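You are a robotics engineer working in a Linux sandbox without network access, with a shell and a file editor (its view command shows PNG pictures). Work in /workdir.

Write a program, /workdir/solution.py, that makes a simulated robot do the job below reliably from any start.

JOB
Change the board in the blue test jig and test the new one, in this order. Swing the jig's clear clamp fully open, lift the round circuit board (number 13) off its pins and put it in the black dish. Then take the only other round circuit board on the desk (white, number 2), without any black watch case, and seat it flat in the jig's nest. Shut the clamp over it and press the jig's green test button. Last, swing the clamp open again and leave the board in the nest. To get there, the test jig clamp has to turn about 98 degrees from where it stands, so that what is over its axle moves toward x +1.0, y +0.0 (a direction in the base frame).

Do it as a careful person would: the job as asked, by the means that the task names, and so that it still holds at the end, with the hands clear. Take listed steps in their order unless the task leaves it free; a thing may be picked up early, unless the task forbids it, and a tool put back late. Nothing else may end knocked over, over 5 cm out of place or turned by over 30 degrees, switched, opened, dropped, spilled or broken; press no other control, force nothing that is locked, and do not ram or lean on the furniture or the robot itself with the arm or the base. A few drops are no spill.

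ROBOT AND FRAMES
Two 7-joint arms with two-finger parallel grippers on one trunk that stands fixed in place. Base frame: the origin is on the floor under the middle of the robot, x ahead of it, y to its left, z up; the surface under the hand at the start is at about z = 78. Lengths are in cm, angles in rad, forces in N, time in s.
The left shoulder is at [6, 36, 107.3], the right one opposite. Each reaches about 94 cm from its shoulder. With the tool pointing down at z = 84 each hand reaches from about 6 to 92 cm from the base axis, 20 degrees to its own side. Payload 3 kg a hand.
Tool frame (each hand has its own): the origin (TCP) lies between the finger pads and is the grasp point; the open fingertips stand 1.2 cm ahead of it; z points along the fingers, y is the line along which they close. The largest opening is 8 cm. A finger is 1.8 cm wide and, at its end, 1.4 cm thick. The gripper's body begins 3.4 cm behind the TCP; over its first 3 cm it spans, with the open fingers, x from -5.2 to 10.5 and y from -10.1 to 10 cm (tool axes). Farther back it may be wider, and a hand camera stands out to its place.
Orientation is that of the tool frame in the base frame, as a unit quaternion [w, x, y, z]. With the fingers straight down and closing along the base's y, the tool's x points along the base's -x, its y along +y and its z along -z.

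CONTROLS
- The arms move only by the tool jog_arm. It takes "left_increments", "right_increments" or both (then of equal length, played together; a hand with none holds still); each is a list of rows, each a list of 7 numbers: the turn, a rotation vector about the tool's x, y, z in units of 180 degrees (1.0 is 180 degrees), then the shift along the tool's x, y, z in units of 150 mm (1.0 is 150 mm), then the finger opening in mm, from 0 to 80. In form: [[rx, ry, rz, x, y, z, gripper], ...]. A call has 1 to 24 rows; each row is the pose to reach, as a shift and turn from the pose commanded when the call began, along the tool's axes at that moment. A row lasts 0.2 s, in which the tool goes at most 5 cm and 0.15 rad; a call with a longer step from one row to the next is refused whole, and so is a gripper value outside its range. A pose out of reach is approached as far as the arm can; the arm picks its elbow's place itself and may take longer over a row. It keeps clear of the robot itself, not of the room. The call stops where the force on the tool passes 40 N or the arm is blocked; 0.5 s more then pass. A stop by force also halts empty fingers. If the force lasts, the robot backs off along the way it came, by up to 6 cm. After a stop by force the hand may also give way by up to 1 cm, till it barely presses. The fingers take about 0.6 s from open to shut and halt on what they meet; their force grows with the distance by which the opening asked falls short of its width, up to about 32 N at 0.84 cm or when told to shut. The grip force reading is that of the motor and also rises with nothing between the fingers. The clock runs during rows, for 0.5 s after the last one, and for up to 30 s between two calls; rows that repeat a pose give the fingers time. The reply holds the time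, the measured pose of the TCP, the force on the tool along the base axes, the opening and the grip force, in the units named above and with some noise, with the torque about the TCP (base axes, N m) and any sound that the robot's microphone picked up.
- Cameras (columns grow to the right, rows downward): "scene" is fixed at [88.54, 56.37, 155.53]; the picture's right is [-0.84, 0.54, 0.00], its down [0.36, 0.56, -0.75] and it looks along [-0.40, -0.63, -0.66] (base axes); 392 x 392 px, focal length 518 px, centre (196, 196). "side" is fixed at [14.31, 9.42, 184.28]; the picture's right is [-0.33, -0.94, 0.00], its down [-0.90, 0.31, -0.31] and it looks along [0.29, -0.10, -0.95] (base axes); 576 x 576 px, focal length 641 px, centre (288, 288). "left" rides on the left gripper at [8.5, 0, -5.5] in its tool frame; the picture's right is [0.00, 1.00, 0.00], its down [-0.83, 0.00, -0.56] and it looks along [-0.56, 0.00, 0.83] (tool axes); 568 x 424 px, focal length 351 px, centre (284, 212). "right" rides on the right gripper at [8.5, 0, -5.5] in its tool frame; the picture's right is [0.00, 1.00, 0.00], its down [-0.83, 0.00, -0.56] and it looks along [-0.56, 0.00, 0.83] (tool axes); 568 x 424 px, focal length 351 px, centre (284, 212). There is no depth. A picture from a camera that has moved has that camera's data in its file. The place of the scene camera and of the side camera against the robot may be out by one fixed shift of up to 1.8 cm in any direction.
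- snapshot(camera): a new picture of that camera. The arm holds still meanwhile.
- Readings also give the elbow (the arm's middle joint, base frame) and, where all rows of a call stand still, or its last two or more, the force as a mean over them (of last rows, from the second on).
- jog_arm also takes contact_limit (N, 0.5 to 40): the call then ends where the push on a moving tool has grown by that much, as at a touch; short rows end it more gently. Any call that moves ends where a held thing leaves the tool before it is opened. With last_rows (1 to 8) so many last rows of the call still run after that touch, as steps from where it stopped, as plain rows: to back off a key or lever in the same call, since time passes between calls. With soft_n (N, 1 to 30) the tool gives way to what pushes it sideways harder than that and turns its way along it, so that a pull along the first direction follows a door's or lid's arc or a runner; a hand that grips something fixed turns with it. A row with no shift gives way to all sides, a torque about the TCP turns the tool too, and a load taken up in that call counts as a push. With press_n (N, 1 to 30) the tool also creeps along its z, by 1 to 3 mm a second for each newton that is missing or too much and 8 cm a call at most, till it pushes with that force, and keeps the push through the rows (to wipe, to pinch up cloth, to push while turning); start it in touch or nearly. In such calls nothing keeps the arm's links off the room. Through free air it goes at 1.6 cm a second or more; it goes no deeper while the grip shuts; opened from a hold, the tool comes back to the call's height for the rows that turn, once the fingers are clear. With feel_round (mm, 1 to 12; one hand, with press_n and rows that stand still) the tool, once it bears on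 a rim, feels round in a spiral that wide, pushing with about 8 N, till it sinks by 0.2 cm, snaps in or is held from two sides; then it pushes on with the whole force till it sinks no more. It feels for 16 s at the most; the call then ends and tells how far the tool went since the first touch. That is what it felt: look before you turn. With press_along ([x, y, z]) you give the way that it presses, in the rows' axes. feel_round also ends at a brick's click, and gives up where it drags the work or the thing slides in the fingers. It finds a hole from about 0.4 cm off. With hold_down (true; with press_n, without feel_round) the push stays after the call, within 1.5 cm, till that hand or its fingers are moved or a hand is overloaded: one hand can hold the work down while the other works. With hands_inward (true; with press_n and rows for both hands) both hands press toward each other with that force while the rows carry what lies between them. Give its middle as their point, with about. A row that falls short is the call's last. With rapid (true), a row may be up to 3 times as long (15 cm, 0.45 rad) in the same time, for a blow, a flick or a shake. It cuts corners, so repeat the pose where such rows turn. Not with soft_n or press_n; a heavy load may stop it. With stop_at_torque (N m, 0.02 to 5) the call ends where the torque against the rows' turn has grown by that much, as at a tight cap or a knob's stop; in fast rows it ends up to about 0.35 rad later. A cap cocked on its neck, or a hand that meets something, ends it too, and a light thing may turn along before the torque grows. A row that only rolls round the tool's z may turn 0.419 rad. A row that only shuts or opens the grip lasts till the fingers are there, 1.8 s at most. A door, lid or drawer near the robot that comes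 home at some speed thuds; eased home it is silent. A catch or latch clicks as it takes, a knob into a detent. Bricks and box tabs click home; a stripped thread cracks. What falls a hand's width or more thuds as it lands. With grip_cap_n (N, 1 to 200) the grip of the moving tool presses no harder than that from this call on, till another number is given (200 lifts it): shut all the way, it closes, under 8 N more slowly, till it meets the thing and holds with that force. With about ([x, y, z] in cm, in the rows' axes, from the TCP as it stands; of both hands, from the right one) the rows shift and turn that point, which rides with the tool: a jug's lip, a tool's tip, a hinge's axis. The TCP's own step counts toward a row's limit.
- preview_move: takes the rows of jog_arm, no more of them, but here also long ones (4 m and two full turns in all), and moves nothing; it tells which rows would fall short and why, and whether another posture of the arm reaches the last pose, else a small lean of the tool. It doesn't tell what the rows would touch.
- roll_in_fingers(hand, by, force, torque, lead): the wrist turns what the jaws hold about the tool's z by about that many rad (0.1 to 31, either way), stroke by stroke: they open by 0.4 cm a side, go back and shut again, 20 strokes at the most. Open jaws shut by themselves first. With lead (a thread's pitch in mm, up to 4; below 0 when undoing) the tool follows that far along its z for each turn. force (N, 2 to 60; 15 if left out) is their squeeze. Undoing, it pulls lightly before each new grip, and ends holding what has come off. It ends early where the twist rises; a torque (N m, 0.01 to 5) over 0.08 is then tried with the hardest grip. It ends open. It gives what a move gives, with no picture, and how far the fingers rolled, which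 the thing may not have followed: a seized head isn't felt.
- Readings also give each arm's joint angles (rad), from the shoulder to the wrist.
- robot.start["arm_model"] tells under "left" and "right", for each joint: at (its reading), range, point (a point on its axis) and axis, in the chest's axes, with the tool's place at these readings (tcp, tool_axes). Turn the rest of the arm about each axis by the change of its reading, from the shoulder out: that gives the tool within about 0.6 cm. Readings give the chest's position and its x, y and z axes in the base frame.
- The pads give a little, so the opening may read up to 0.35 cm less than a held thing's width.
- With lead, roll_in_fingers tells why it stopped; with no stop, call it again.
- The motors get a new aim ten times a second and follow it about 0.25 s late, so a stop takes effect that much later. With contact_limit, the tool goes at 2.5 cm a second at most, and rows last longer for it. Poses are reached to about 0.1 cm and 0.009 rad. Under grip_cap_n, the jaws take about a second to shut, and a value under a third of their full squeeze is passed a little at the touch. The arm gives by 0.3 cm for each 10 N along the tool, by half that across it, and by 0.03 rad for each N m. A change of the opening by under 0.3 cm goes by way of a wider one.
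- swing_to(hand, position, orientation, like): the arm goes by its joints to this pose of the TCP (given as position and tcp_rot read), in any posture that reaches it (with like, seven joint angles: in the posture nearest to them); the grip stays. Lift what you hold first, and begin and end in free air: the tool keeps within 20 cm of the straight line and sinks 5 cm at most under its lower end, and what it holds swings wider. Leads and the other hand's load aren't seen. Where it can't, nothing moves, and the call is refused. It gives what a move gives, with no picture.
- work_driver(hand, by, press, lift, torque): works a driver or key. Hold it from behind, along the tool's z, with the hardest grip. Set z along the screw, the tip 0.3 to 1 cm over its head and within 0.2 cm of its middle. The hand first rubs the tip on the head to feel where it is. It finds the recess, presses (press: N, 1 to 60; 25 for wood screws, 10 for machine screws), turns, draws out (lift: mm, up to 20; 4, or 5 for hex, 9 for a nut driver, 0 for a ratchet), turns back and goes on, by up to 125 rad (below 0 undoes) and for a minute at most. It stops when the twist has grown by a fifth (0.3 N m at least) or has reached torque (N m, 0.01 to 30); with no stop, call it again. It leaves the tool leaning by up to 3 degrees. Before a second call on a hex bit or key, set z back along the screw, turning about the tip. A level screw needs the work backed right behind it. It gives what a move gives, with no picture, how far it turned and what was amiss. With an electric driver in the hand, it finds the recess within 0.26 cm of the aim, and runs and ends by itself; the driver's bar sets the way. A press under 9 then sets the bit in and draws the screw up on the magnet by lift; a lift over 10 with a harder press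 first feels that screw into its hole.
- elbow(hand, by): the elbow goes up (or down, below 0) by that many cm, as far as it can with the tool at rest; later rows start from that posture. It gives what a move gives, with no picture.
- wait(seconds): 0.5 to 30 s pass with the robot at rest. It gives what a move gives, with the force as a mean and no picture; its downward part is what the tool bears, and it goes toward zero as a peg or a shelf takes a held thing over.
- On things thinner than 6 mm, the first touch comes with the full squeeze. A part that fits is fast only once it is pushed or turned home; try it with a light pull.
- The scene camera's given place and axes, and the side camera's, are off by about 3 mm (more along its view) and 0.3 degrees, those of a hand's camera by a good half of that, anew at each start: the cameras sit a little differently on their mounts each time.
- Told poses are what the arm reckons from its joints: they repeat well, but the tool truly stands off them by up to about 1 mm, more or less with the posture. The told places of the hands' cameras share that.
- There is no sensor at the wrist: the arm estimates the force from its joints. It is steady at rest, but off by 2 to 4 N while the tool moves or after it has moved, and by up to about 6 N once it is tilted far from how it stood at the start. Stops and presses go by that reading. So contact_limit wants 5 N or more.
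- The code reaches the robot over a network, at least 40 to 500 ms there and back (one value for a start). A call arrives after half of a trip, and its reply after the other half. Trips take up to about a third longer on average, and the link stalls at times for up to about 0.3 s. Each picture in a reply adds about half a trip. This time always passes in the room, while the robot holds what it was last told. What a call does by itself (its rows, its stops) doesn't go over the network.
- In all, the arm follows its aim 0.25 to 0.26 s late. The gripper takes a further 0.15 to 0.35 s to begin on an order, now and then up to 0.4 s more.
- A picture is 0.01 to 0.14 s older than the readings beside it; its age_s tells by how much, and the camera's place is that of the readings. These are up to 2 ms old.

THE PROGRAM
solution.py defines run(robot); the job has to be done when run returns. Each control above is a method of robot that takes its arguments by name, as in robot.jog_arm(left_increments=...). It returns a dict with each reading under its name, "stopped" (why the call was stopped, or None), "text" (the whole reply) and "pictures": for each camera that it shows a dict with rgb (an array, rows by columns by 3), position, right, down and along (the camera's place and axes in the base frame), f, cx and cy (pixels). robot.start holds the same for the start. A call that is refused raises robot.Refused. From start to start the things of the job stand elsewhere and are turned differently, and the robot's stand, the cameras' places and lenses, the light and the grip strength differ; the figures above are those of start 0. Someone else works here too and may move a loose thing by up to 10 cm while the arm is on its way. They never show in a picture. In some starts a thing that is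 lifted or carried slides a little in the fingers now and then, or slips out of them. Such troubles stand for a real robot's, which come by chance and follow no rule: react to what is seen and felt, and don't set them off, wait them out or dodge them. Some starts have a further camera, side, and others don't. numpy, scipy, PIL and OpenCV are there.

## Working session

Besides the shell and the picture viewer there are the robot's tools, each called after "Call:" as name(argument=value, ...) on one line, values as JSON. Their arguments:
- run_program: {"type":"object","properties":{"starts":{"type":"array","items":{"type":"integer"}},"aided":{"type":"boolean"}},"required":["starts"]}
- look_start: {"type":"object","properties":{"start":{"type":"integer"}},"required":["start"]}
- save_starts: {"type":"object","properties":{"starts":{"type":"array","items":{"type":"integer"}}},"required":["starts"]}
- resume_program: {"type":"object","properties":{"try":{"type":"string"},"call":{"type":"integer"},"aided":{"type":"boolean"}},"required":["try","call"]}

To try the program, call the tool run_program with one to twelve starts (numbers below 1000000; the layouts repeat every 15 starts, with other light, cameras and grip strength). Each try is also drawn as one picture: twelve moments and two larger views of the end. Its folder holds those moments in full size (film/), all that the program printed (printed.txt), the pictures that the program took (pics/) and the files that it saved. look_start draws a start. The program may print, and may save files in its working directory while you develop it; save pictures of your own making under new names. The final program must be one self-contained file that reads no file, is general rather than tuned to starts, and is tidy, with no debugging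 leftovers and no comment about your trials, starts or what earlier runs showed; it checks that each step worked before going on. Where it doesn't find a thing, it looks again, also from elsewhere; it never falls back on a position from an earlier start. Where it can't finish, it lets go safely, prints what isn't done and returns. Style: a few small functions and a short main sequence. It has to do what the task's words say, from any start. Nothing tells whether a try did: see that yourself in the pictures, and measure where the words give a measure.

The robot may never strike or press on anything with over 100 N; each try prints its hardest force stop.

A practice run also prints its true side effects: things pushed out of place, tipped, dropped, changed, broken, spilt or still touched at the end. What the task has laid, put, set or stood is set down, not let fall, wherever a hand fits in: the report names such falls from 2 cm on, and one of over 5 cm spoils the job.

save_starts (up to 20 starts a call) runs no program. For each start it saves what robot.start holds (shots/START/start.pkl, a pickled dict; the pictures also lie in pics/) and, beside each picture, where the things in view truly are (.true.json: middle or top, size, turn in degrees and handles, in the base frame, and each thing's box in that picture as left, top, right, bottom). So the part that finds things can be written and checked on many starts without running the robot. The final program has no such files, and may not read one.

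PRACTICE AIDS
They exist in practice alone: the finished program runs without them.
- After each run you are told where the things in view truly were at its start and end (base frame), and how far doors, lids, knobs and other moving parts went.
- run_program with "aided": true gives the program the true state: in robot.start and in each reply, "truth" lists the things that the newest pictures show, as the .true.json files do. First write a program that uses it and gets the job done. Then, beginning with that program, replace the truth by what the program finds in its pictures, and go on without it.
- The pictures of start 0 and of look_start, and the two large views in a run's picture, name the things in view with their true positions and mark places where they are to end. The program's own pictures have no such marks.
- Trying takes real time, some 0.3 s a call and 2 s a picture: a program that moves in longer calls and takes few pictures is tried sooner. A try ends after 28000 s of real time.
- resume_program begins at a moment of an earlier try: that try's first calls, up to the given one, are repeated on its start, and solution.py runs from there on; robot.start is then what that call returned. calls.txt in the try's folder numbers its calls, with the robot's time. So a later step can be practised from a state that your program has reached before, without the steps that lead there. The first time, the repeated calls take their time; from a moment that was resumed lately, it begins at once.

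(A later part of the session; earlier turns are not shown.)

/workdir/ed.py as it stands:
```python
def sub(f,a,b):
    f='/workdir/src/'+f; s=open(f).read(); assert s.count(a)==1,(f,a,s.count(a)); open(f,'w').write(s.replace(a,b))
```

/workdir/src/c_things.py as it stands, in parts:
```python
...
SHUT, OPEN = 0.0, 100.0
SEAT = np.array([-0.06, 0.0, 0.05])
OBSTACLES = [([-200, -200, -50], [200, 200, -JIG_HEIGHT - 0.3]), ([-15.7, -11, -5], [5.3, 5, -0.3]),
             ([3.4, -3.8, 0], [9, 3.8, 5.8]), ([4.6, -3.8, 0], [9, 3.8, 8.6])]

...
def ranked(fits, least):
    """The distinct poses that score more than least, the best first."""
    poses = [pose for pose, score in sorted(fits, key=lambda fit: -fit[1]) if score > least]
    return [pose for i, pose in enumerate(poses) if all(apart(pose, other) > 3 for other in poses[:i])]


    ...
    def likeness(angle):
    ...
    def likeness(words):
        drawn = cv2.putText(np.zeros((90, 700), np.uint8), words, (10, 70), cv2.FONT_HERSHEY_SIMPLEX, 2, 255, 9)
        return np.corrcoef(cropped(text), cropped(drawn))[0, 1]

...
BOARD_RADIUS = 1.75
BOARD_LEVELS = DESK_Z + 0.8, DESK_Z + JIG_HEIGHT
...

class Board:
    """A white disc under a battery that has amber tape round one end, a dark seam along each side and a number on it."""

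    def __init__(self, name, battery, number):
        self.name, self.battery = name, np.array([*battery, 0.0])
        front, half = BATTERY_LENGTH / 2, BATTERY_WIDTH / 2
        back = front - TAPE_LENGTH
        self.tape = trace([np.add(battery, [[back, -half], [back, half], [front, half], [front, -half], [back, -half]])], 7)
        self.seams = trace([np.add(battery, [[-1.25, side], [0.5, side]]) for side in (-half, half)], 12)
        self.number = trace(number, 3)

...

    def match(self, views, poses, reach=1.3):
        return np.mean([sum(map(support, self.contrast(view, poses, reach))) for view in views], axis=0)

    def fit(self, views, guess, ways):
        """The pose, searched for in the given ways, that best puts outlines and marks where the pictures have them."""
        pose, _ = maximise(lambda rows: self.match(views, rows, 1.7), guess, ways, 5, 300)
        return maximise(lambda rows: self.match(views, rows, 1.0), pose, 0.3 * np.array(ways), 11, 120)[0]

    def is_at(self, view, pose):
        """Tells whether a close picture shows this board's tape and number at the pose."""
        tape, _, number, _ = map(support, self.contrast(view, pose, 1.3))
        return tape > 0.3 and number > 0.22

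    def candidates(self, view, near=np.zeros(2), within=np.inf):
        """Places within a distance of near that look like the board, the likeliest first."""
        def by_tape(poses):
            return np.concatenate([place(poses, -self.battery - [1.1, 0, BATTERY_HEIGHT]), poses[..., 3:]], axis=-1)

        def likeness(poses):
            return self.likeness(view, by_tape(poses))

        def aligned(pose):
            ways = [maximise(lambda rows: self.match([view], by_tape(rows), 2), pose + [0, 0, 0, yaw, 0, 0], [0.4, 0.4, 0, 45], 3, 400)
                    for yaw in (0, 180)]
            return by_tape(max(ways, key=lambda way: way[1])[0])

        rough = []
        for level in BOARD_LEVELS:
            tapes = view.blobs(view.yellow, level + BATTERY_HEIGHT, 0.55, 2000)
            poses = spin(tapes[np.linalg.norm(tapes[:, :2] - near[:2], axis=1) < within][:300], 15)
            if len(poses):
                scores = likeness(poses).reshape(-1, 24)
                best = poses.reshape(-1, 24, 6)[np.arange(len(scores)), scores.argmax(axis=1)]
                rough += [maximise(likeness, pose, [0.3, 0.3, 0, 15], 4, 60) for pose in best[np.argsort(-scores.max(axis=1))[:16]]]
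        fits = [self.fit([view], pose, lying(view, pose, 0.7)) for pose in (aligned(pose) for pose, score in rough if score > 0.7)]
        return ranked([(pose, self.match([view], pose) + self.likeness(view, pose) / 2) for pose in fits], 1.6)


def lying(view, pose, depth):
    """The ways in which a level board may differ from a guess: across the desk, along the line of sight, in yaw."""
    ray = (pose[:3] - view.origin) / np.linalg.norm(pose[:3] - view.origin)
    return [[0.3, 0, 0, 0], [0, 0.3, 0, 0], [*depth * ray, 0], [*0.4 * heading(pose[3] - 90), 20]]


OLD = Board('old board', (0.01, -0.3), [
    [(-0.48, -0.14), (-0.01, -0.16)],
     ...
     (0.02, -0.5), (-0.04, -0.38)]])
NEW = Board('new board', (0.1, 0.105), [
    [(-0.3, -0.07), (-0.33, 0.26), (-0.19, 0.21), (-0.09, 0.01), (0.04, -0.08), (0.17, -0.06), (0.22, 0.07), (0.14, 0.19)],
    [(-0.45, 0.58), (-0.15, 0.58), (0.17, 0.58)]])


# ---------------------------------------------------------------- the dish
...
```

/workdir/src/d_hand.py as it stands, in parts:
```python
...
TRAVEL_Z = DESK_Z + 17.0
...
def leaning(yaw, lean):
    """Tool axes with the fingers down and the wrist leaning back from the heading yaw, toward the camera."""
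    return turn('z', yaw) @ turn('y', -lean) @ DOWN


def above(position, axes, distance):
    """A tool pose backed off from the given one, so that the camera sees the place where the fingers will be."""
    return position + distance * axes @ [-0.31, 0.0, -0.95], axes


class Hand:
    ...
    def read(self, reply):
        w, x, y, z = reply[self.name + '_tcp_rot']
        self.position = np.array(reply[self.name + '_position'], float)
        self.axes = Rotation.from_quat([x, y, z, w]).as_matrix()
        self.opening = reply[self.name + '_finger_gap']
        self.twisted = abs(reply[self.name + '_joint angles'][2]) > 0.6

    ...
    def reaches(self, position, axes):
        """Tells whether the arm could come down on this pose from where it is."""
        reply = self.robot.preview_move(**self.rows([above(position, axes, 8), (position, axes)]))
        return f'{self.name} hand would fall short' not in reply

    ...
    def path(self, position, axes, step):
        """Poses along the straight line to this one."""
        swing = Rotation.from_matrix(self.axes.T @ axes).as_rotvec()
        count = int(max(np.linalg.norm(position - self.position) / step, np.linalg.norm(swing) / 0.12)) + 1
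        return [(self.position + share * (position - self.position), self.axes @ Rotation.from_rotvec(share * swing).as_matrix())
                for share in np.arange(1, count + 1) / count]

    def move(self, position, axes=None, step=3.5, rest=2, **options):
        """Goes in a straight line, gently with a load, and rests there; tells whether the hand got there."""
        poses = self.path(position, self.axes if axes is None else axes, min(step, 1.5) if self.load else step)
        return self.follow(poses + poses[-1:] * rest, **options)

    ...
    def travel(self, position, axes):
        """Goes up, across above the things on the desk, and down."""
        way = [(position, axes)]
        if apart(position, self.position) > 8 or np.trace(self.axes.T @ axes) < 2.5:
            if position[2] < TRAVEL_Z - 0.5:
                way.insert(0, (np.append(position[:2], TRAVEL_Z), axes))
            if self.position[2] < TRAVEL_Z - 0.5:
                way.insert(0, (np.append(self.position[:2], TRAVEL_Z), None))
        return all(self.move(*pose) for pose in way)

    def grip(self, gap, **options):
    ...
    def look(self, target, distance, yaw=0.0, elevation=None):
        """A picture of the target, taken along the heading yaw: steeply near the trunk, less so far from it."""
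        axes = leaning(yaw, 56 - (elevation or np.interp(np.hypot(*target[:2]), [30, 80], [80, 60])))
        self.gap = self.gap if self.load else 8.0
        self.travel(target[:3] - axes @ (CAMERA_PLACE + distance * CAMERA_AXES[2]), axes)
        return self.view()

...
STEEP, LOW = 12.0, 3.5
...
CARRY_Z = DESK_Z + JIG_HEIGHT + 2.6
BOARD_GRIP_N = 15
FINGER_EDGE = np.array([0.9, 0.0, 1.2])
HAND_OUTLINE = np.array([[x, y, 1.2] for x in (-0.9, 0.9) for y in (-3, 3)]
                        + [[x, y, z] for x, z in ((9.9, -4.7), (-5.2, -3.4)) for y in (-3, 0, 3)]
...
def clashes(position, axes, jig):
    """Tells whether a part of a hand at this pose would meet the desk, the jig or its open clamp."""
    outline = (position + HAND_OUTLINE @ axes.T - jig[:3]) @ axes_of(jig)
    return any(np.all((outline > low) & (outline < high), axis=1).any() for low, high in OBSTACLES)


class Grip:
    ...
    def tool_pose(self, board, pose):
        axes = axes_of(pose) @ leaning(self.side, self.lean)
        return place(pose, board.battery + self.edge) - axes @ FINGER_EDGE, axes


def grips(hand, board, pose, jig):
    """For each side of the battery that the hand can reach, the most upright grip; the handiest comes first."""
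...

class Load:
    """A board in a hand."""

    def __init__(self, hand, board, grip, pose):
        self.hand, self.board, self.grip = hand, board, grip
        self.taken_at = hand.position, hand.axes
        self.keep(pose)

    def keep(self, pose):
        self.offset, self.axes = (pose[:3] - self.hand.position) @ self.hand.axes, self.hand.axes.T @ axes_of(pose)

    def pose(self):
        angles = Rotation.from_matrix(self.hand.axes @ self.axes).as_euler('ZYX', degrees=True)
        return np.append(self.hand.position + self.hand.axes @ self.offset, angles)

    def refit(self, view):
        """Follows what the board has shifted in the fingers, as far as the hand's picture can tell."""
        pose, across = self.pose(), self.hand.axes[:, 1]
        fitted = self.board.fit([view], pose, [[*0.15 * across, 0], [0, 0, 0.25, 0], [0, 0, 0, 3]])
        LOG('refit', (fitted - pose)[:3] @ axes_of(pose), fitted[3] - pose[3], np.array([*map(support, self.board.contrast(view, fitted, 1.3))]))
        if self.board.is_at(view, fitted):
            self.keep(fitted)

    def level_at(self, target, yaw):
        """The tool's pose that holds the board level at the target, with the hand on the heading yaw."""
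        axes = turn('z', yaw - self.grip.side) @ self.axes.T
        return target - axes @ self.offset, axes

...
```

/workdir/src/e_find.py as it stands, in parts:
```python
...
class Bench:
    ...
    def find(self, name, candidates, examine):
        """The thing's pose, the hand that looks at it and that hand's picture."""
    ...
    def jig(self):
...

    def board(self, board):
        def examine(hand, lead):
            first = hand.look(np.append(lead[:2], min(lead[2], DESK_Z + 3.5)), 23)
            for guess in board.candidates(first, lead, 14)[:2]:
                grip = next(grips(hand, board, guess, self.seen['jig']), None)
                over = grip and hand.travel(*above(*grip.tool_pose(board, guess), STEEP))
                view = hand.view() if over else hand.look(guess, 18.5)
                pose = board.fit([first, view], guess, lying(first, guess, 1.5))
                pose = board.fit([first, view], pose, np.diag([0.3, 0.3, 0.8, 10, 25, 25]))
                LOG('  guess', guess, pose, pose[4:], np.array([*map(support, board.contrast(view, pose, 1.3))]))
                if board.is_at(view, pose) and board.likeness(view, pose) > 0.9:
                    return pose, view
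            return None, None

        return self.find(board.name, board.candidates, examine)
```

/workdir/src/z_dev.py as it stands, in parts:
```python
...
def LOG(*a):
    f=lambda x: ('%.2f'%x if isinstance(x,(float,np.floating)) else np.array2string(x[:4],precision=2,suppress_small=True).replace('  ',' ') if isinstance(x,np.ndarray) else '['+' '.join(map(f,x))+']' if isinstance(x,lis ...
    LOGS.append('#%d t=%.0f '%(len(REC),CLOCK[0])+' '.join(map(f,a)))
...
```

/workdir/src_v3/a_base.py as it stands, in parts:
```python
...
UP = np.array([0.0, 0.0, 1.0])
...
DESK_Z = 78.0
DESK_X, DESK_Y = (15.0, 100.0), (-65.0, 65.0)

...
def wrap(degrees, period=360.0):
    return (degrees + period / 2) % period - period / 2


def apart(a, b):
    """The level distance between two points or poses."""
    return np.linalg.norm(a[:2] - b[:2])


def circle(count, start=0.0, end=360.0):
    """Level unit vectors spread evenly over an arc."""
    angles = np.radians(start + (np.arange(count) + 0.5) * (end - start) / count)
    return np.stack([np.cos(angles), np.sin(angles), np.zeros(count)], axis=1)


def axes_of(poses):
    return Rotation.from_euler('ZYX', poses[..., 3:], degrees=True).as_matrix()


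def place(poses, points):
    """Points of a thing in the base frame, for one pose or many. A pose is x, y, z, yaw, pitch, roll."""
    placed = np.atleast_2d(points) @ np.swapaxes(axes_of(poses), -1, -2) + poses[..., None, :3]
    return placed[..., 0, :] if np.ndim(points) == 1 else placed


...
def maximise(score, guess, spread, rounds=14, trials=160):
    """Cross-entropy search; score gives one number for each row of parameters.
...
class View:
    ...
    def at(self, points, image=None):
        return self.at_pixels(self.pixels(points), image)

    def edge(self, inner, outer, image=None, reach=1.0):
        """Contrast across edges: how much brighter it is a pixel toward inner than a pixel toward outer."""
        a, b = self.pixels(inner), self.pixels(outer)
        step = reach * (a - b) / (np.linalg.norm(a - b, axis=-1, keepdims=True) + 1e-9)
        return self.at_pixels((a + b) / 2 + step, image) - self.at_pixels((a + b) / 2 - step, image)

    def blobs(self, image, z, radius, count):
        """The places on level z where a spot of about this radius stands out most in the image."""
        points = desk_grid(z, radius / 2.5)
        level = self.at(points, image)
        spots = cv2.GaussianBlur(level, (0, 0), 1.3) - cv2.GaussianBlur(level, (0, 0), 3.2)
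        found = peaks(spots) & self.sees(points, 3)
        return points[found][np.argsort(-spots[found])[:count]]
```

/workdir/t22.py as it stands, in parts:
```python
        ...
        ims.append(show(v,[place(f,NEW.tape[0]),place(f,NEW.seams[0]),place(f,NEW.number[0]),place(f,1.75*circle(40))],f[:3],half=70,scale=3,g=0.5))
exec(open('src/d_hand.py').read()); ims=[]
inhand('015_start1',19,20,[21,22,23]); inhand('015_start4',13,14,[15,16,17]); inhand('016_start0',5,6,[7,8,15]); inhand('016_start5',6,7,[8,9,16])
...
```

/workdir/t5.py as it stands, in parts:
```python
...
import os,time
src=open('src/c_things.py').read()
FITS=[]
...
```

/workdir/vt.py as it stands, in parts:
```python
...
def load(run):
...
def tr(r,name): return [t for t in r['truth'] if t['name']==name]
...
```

```bash
cd /workdir && python3 - <<'E'
import sys; sys.path.insert(0,'/workdir')
from ed import sub
sub('a_base.py','(15.0, 100.0), (-65.0, 65.0)','(18.0, 94.0), (-50.0, 50.0)')
s=open('src/c_things.py').read()
old_fit=s[s.index('    def match(self, views'):s.index('    def is_at(self')]
s=s.replace(old_fit,'')
s=s.replace('class Board:\n','class Face:\n    """One side of a board; contrast gives the strength of each of its outlines in a picture."""\n\n'+old_fit+'\nclass Board(Face):\n')
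open('src/c_things.py','w').write(s)
sub('c_things.py','''    def __init__(self, name, battery, number):
        self.name, self.battery = name, np.array([*battery, 0.0])
''','''    def __init__(self, name, battery, ink, number):
        self.name, self.battery, self.ink = name, np.array([*battery, 0.0]), ink
''')
sub('c_things.py',"(0.01, -0.3), [","(0.01, -0.3), 0.2, [")
sub('c_things.py',"(0.1, 0.105), [","(0.1, 0.105), 0.27, [")
sub('c_things.py','''        """Tells whether a close picture shows this board's tape and number at the pose."""
        tape, _, number, _ = map(support, self.contrast(view, pose, 1.3))
        return tape > 0.3 and number > 0.22
''','''        """Tells whether a close picture shows a board with this number at the pose."""
        tape, _, number, rim = map(support, self.contrast(view, pose, 1.3))
        return tape > 0.42 and number > self.ink and rim > 0.33 and self.likeness(view, pose) > 1.1
''')
sub('c_things.py','/ 2) for pose in fits], 1.6)','/ 2) for pose in fits], 1.85)')
sub('c_things.py','''def lying(view''','''class Underside(Face):
    """Either board when it lies upside down: a black disc in a pale ring."""

    def contrast(self, view, poses, reach):
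        def outward(radius, z):
            inner, outer = (place(poses, (radius + side) * circle(48) + z * UP) for side in (-0.01, 0.01))
            return view.edge(outer, inner, view.light, reach)

        return outward(1.2, -0.25), np.abs(outward(BOARD_RADIUS, -0.1))

    def is_at(self, view, pose):
        disc, ring = (view.at(place(pose, radius * circle(32) - 0.2 * UP), view.light) for radius in (0.9, 1.5))
        inner, outer = map(support, self.contrast(view, pose, 1.3))
        return np.quantile(ring, 0.3) - np.quantile(disc, 0.7) > 0.3 and inner > 0.5 and outer > 0.4

    def candidates(self, view, near, within):
        spots = [spot for level in BOARD_LEVELS for spot in view.blobs(-view.light, level, 1.2, 300)]
        poses = [np.array([*spot, 0, 0, 180]) for spot in spots if apart(spot, near) < within]
        fits = [self.fit([view], pose, np.diag([0.6, 0.6, 0.6, 0, 35, 35])) for pose in poses]
        return ranked([(pose, self.match([view], pose)) for pose in fits if self.is_at(view, pose)], 0)


def lying(view''')
sub('c_things.py','''(0.17, 0.58)]])
''','''(0.17, 0.58)]])
UNDERSIDE = Underside()
''')
sub('c_things.py','''SEAT = np.array([-0.06, 0.0, 0.05])
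''','''SEAT = np.array([-0.06, 0.0, 0.05])
FREE_SPOT = np.array([-2.0, -7.0, 0.1])
''')
sub('d_hand.py','''        return all(self.move(*pose) for pose in way)
''','''        last = {'contact_limit': 10} if position[2] < TRAVEL_Z - 3 else {}
        return all(self.move(*pose) for pose in way) and self.move(position, axes, **last)
''')
sub('d_hand.py','''        way = [(position, axes)]
''','''        way = []
''')
sub('d_hand.py','''    """A board in a hand."""

    def __init__(self, hand, board, grip, pose):
        self.hand, self.board, self.grip = hand, board, grip
''','''    """A board in a hand, which holds it across this width and from this side."""

    def __init__(self, hand, pose, width, side):
        self.hand, self.width, self.side = hand, width, side
''')
sub('d_hand.py','''    def refit(self, view):''','''    def refit(self, board, view):''')
sub('d_hand.py','fitted = self.board.fit(','fitted = board.fit(')
sub('d_hand.py','self.board.contrast(view, fitted, 1.3))]))','board.contrast(view, fitted, 1.3))]))')
sub('d_hand.py','''        if self.board.is_at(view, fitted):''','''        if board.match([view], fitted) > 1.2:''')
sub('d_hand.py','yaw - self.grip.side','yaw - self.side')
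sub('d_hand.py','''class Load:
''','''def rim_grips(hand, pose, jig):
    """Tool poses with the fingers straight down on both sides of a board's rim, across a diameter that lies level."""
    normal = axes_of(pose)[:, 2]
    yaws = jig[3] + np.array([0, 45, -45, 90]) if is_level(pose) else [wrap(np.degrees(np.arctan2(normal[1], normal[0])), 180)]
    ways = [(pose[:3] + (FINGER_EDGE[2] - RIM_DEPTH) * UP, leaning(yaw, 0)) for yaw in yaws]
    return ((position, axes) for position, axes in ways if not clashes(position + 0.6 * UP, axes, jig) and hand.reaches(position, axes))


class Load:
''')
sub('d_hand.py','''BOARD_GRIP_N = 15
''','''BOARD_GRIP_N = 15
RIM_DEPTH = 0.5
''')
sub('c_things.py','''OLD = Board(''','''def is_level(pose):
    return abs(axes_of(pose)[2, 2]) > 0.98


def is_upside_down(pose):
    return axes_of(pose)[2, 2] < 0


OLD = Board(''')
s=open('src/e_find.py').read()
s=s[:s.index('    def board(self, board):')]+'''    def board(self, board):
        """A board that has been in a hand may also lie upside down near where it left the fingers."""
        def examine(hand, lead):
            first = hand.look(np.append(lead[:2], DESK_Z + 3), 25)
            guesses = [(board, guess) for guess in board.candidates(first, lead, 14)[:2]]
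            for face, guess in guesses + upside_down(first, lead):
                grip = next(grips(hand, board, guess, self.seen['jig']), None) if face is board else None
                over = grip and hand.travel(*above(*grip.tool_pose(board, guess), STEEP))
                view = hand.view() if over else hand.look(guess, 19, 0, 85)
                pose = face.fit([first, view], guess, lying(first, guess, 1.5))
                pose = face.fit([first, view], pose, np.diag([0.3, 0.3, 0.8, 10, 25, 25]))
                LOG('  guess', guess, pose, pose[4:], np.array([*map(support, face.contrast(view, pose, 1.3))]))
                if face.is_at(view, pose):
                    return pose, view
            return None, None

        def upside_down(view, lead):
            if board.name not in self.seen or apart(lead, self.seen[board.name]) > 14:
                return []
            return [(UNDERSIDE, guess) for guess in UNDERSIDE.candidates(view, self.seen[board.name], 12)[:2]]

        return self.find(board.name, board.candidates, examine)
'''
open('src/e_find.py','w').write(s)
E
cat > t1.py <<'E'
from vt import *
import time
for run,k,idx in (('028_start14',1,(20,73,49)),('028_start10',0,(15,16,24)),('028_start0',1,(56,118,117)),('027_start10',0,(12,25,28)),('027_start13',1,(51,84,106))):
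    R=load(run)
    for j in idx:
        v=R[j]['v']; t=[t for t in tr(R[j],'circuit board') if t['tilt']>100]
        if not t: continue
        t=t[0]; p=np.r_[t['centre'],0,0,180]; t0=time.time()
        f,_=maximise(lambda r:UNDERSIDE.match([v],r,1.5),p,[.5,.5,.3,0,45,45],12,600)
        disc, ring = (v.at(place(f, radius * circle(32) - 0.2 * UP), v.light) for radius in (0.9, 1.5))
        C=UNDERSIDE.candidates(v,p,12)
        print(run,j,t['centre'],t['tilt'],'best',f,np.array([*map(support,UNDERSIDE.contrast(v,f,1.3)),np.quantile(ring, 0.3) - np.quantile(disc, 0.7)]),round(time.time()-t0,1))
        for c in C[:4]: print('     ',c,round(UNDERSIDE.match([v],c),2))
E
python3 t1.py
```

```text
028_start14 20 [75.2, -12.4, 79.0] 142 best [ 75.15 -12.53  79.18   0.   -13.11 211.03] [0.7  0.54 0.24] 2.4
      [ 75.79 -21.81  81.84   0.     1.45 181.62] 1.61
      [ 72.31 -22.12  81.83   0.     0.55 179.55] 1.54
      [ 78.3  -24.28  78.07   0.    -4.34 170.44] 1.49
      [ 77.53 -17.96  78.86   0.    20.06 219.44] 1.01
028_start14 73 [75.2, -12.4, 79.0] 142 best [ 75.21 -12.35  79.06   0.   -11.86 212.82] [0.83 0.65 0.16] 2.1
      [ 75.18 -20.05  82.71   0.     3.37 181.24] 1.78
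      [ 75.89 -16.58  82.82   0.     0.56 183.55] 1.74
      [ 72.13 -17.01  82.58   0.    -0.85 180.89] 1.7
      [ 73.14 -13.78  82.17   0.     0.81 176.24] 1.67
028_start14 49 [75.2, -12.4, 79.0] 142 best [ 75.21 -12.31  79.07   0.   -13.82 214.94] [ 0.74  0.62 -0.13] 2.2
      [ 74.98 -19.84  82.94   0.     2.02 180.61] 1.75
      [ 72.1  -17.    82.61   0.    -0.75 182.07] 1.7
      [ 75.9  -16.6   82.82   0.     1.41 182.31] 1.69
      [ 73.3  -13.95  81.9    0.     0.43 176.49] 1.64
028_start10 15 [52.5, 22.5, 78.9] 150 best [ 51.96  22.7   79.59   0.     0.97 210.36] [0.86 0.65 0.81] 1.2
      [ 52.03  22.66  79.51   0.     1.15 210.61] 1.5
028_start10 16 [52.5, 22.5, 78.9] 150 best [ 52.46  22.48  79.22   0.    -0.71 209.76] [0.91 0.7  1.  ] 2.2
      [ 52.99  22.44  78.14   0.    -6.15 208.44] 1.51
028_start10 24 [52.5, 22.5, 78.9] 150 best [ 52.46  22.54  79.12   0.     1.09 209.19] [0.71 0.45 0.64] 1.0
028_start0 56 [66.5, -14.8, 78.4] 180 best [ 66.75 -14.31  77.99   0.   -77.84 239.87] [ 0.25  0.39 -0.92] 0.1
028_start0 118 [66.5, -14.8, 78.4] 180 best [ 66.4  -14.8   78.56   0.     1.38 178.01] [1.17 0.84 1.46] 2.3
      [ 66.25 -14.65  78.7    0.     1.34 177.86] 2.02
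      [ 71.94 -25.68  81.91   0.    21.94 202.48] 1.74
      [ 74.53 -17.14  81.18   0.     3.02 182.28] 1.64
      [ 65.95 -26.17  82.66   0.   -13.15 168.75] 1.6
028_start0 117 [66.5, -14.8, 78.4] 180 best [ 66.32 -14.8   78.85   0.    -3.34 178.25] [1.03 0.8  0.92] 2.3
      [ 66.04 -14.73  79.16   0.    -2.16 178.67] 1.84
      [ 74.16 -18.87  82.19   0.     4.72 181.28] 1.75
      [ 74.49 -22.59  81.78   0.     4.64 181.68] 1.69
      [ 69.17 -22.29  82.42   0.   -24.95 190.6 ] 1.62
027_start10 12 [61.7, 19.9, 82.4] 180 best [ 61.51  19.89  83.04   0.    -4.29 180.41] [0.99 0.94 1.09] 2.3
      [ 61.39  19.88  83.31   0.    -1.5  179.91] 1.93
027_start10 25 [61.7, 19.9, 82.4] 180 best [ 61.71  20.    82.76   0.    -3.   175.14] [0.96 1.02 0.93] 1.7
      [ 61.7   19.99  82.74   0.    -3.44 174.48] 1.98
027_start10 28 [61.7, 19.9, 82.4] 180 best [ 61.88  19.91  82.66   0.     2.61 177.49] [1.09 0.89 1.4 ] 1.7
      [ 61.17  19.2   81.98   0.     3.48 174.78] 1.82
      [ 57.94  15.94  78.9    0.    10.88 167.76] 1.57
027_start13 51 [69.9, -8.2, 78.4] 180 best [ 69.86  -8.21  78.49   0.     4.77 176.7 ] [1.   0.51 1.21] 2.2
      [ 76.74 -17.71  82.48   0.     4.76 180.05] 1.75
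      [ 73.64 -18.57  81.63   0.     0.7  180.97] 1.72
      [ 69.66  -7.97  79.07   0.     5.45 179.64] 1.51
      [ 73.78 -15.49  78.68   0.   -48.35 222.33] 1.29
027_start13 84 [69.9, -8.2, 78.4] 180 best [ 69.98  -8.17  78.48   0.    -0.89 182.91] [0.94 0.72 0.98] 1.4
      [ 69.99  -8.16  78.48   0.    -1.43 183.04] 1.66
      [ 67.02 -11.19  81.6    0.     5.12 177.  ] 1.36
027_start13 106 [69.9, -8.2, 78.4] 180 best [ 69.8   -8.14  78.68   0.     0.89 181.02] [0.93 0.48 1.04] 2.3
      [ 73.36 -18.54  81.75   0.     2.23 181.81] 1.8
      [ 76.59 -18.06  82.18   0.     1.89 181.77] 1.76
      [ 69.82  -8.18  78.63   0.     2.07 177.47] 1.4
      [ 69.7  -15.73  78.67   0.     8.23 209.76] 1.12
```

```bash
cd /workdir && ls && wc -l src/* && cat b.sh e.sh lg.sh ed.py && cat src/a_base.py src/b_vision.py
```

```text
__pycache__
a.out
b.out
b.sh
ba.pkl
ba.py
base.py
cand.pkl
ds.py
ds1.pkl
ds2.pkl
e.sh
e1.py
e_job_v1.py
ed.py
exp
fing.py
isat.pkl
kin.py
lg.sh
o.png
o0.txt
o1.txt
pics
runs
seated.pkl
shots
solution.py
src
src_v1
src_v2
src_v3
start0
t1.py
t10.py
t11.py
t12.py
t13.py
t14.py
t15.py
t16.py
t17.py
t18.py
t19.out
t19.py
t2.py
t20.py
t21.py
t22.py
t23.py
t24.py
t25.py
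t3.py
t4.py
t5.py
t5b.py
t6.py
t7.py
t8.py
t9.py
tools.py
vt.py
  130 src/a_base.py
   32 src/b_vision.py
  282 src/c_things.py
  222 src/d_hand.py
   98 src/e_find.py
  189 src/f_job.py
   43 src/z_dev.py
  996 total
#!/bin/bash
cd /workdir; if [ "$1" = final ]; then cat src/[a-y]_*.py | grep -v '^ *LOG(' > solution.py; else cat src/[a-z]_*.py > solution.py; fi; python3 -m py_compile solution.py && wc -l solution.py
#!/bin/bash
cd /workdir; cat src/[a-y]_*.py exp/$1.py src/z_dev.py > solution.py; python3 -m py_compile solution.py && wc -l solution.py
#!/bin/bash
# short log
for d in "$@"; do echo "== $d"; grep -vE "find jig|refit|find dish.*\] *$|over nest|it sank|  guess| dish \[|clamp .* (READY|LID OPEN)|grip True True|heard| pick |as much as was|test READY|test TEST| nest \[" runs/$d/log.txt | python3 -c "
import sys,re
p=None
for l in sys.stdin:
    m=re.match(r'(#\d+) t=\d+ find (old|new) board \[[^]]*\] (None|\[[^]]*\]) \[(.*)\]',l)
    if m:
        T=re.findall(r'\(\[([^]]*)\], ([^,]*), (\d+)',m[4]); t=T[min(m[2]=='new',len(T)-1)] if T else ''
        l='%s %s %s true %s'%(m[1],m[2],m[3][:20],' '.join(t).replace(',',''))
    l=re.sub(r'STOP stopped in row|\(left hand\)|\(right hand\)|; the commanded.*|out of reach, approached as far as the arm can| \[\(\[.*','',l.strip())
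    k=l.split(None,2)[-1]
    if k!=p: print(l[:120])
    p=k
" | tr '\n' '|' | cut -c1-3000; echo; done
def sub(f,a,b):
    f='/workdir/src/'+f; s=open(f).read(); assert s.count(a)==1,(f,a,s.count(a)); open(f,'w').write(s.replace(a,b))
"""Changes the circuit board in the test jig and tests the new one.

Lengths are in cm and angles in degrees, in the robot's base frame unless a comment names another.
"""
import cv2
import numpy as np
from scipy.spatial.transform import Rotation

UP = np.array([0.0, 0.0, 1.0])
DOWN = np.diag([-1.0, 1.0, -1.0])
DESK_Z = 78.0
DESK_X, DESK_Y = (18.0, 94.0), (-50.0, 50.0)


def turn(axis, degrees):
    return Rotation.from_euler(axis, degrees, degrees=True).as_matrix()


def heading(degrees):
    return turn('z', degrees)[:, 0]


def wrap(degrees, period=360.0):
    return (degrees + period / 2) % period - period / 2


def apart(a, b):
    """The level distance between two points or poses."""
    return np.linalg.norm(a[:2] - b[:2])


def circle(count, start=0.0, end=360.0):
    """Level unit vectors spread evenly over an arc."""
    angles = np.radians(start + (np.arange(count) + 0.5) * (end - start) / count)
    return np.stack([np.cos(angles), np.sin(angles), np.zeros(count)], axis=1)


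def axes_of(poses):
    return Rotation.from_euler('ZYX', poses[..., 3:], degrees=True).as_matrix()


def place(poses, points):
    """Points of a thing in the base frame, for one pose or many. A pose is x, y, z, yaw, pitch, roll."""
    placed = np.atleast_2d(points) @ np.swapaxes(axes_of(poses), -1, -2) + poses[..., None, :3]
    return placed[..., 0, :] if np.ndim(points) == 1 else placed


def line(a, b, count):
    return np.linspace(a, b, 2 * count + 1)[1::2]


def desk_grid(z, step):
    x, y = np.meshgrid(np.arange(*DESK_X, step), np.arange(*DESK_Y, step))
    return np.stack([x, y, np.full_like(x, z)], axis=-1)


def peaks(scores):
    return scores >= cv2.dilate(scores, np.ones((5, 5)))


def support(contrast):
    """How well an outline is borne out along its whole length; a few strong edges count for little."""
    return np.sqrt(np.clip(contrast, 0, None)).mean(axis=-1)


def maximise(score, guess, spread, rounds=14, trials=160):
    """Cross-entropy search; score gives one number for each row of parameters.

    spread is the reach of each of the first parameters, or rows that tell the directions to search in."""
    rng = np.random.default_rng(0)
    ways = np.diag(spread) if np.ndim(spread) == 1 else np.array(spread)
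    ways = np.pad(ways, ((0, 0), (0, len(guess) - ways.shape[1])))
    best, reach = np.array(guess, float), np.ones(len(ways))
    for _ in range(rounds):
        steps = reach * rng.uniform(-1, 1, (trials, len(ways)))
        steps[0] = 0
        scores = score(best + steps @ ways)
        order = np.argsort(-scores)
        best = best + steps[order[0]] @ ways
        reach = np.clip(2 * steps[order[:8]].std(axis=0), 0.45 * reach, 0.9 * reach)
    return best, scores[order[0]]


class View:
    """A picture and its camera."""

    def __init__(self, picture, origin=None):
        self.rgb = cv2.GaussianBlur(np.asarray(picture['rgb'], np.float32), (0, 0), 0.6)
        self.grey = self.rgb.mean(axis=2)
        self.value = self.rgb.max(axis=2)
        red, green, blue = np.moveaxis(np.log(self.rgb + 15), 2, 0)
        white = blue >= np.quantile(blue, 0.93)
        self.light, self.yellow, self.green = (channel - np.median(channel[white]) for channel in (
            (red + green + blue) / 3, (red + green) / 2 - blue, green - red))
        self.axes = np.array([picture[name] for name in ('right', 'down', 'along')], float)
        self.axes /= np.linalg.norm(self.axes, axis=1, keepdims=True)
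        self.origin = np.array(picture['position'] if origin is None else origin, float)
        self.focal = picture['f']
        self.middle = np.array([picture['cx'], picture['cy']]) - 0.5

    def pixels(self, points):
        local = (points - self.origin) @ self.axes.T
        return self.focal * local[..., :2] / np.maximum(local[..., 2:], 1e-3) + self.middle

    def sees(self, points, margin=0):
        uv = self.pixels(points)
        return np.all((uv >= margin) & (uv <= np.array(self.grey.shape[::-1]) - 1 - margin), axis=-1)

    def at_pixels(self, uv, image=None):
        image = self.grey if image is None else image
        flat = uv.reshape(-1, uv.shape[-2], 2).astype(np.float32)
        values = cv2.remap(image, flat, None, cv2.INTER_LINEAR, borderMode=cv2.BORDER_REPLICATE)
        return values.reshape(uv.shape[:-1] + image.shape[2:])

    def at(self, points, image=None):
        return self.at_pixels(self.pixels(points), image)

    def edge(self, inner, outer, image=None, reach=1.0):
        """Contrast across edges: how much brighter it is a pixel toward inner than a pixel toward outer."""
        a, b = self.pixels(inner), self.pixels(outer)
        step = reach * (a - b) / (np.linalg.norm(a - b, axis=-1, keepdims=True) + 1e-9)
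        return self.at_pixels((a + b) / 2 + step, image) - self.at_pixels((a + b) / 2 - step, image)

    def blobs(self, image, z, radius, count):
        """The places on level z where a spot of about this radius stands out most in the image."""
        points = desk_grid(z, radius / 2.5)
        level = self.at(points, image)
        spots = cv2.GaussianBlur(level, (0, 0), 1.3) - cv2.GaussianBlur(level, (0, 0), 3.2)
        found = peaks(spots) & self.sees(points, 3)
        return points[found][np.argsort(-spots[found])[:count]]


# ---------------------------------------------------------------- hand cameras

CAMERA_PLACE = np.array([8.5, 0.0, -5.5])
CAMERA_AXES = np.array([[0.0, 1.0, 0.0], [-0.8269, 0.0, -0.5623], [-0.5623, 0.0, 0.8269]])


def camera_place(picture, opening):
    """Where a hand camera really sits in the tool's frame, from the edges of the open fingers' dark pads."""
    view = View(picture)
    share = np.linspace(0, 1, 16)[:, None]
    points, normals = [], []
    for side in (-1, 1):
        y = opening / 2
        for a, b, outward in (((0.88, y + 0.92, 0.9), (0.88, y + 0.932, -0.4), (0, 0.01, 0)),
                              ((0.65, y + 0.73, -0.639), (-0.65, y + 0.73, -0.639), (0, 0, -0.01))):
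            points.append((np.array(a) * (1 - share) + np.array(b) * share) * [1, side, 1])
            normals.append(np.tile(np.array(outward) * [1, side, 1], (len(share), 1)))
    points = (np.vstack(points) - CAMERA_PLACE) @ CAMERA_AXES.T
    normals = np.vstack(normals) @ CAMERA_AXES.T

    def score(shifts):
        local = points - shifts[:, None]
        contrast = view.edge(view.origin + (local + normals) @ view.axes, view.origin + (local - normals) @ view.axes,
                             reach=reach)
        return np.sqrt(np.clip(contrast, 0, None)).mean(axis=1)

    reach = 2.5
    shift, _ = maximise(score, np.zeros(3), [0.4, 0.4, 0.6], rounds=5, trials=3000)
    reach = 1.0
    return CAMERA_PLACE + maximise(score, shift, [0.08, 0.08, 0.2])[0] @ CAMERA_AXES
```

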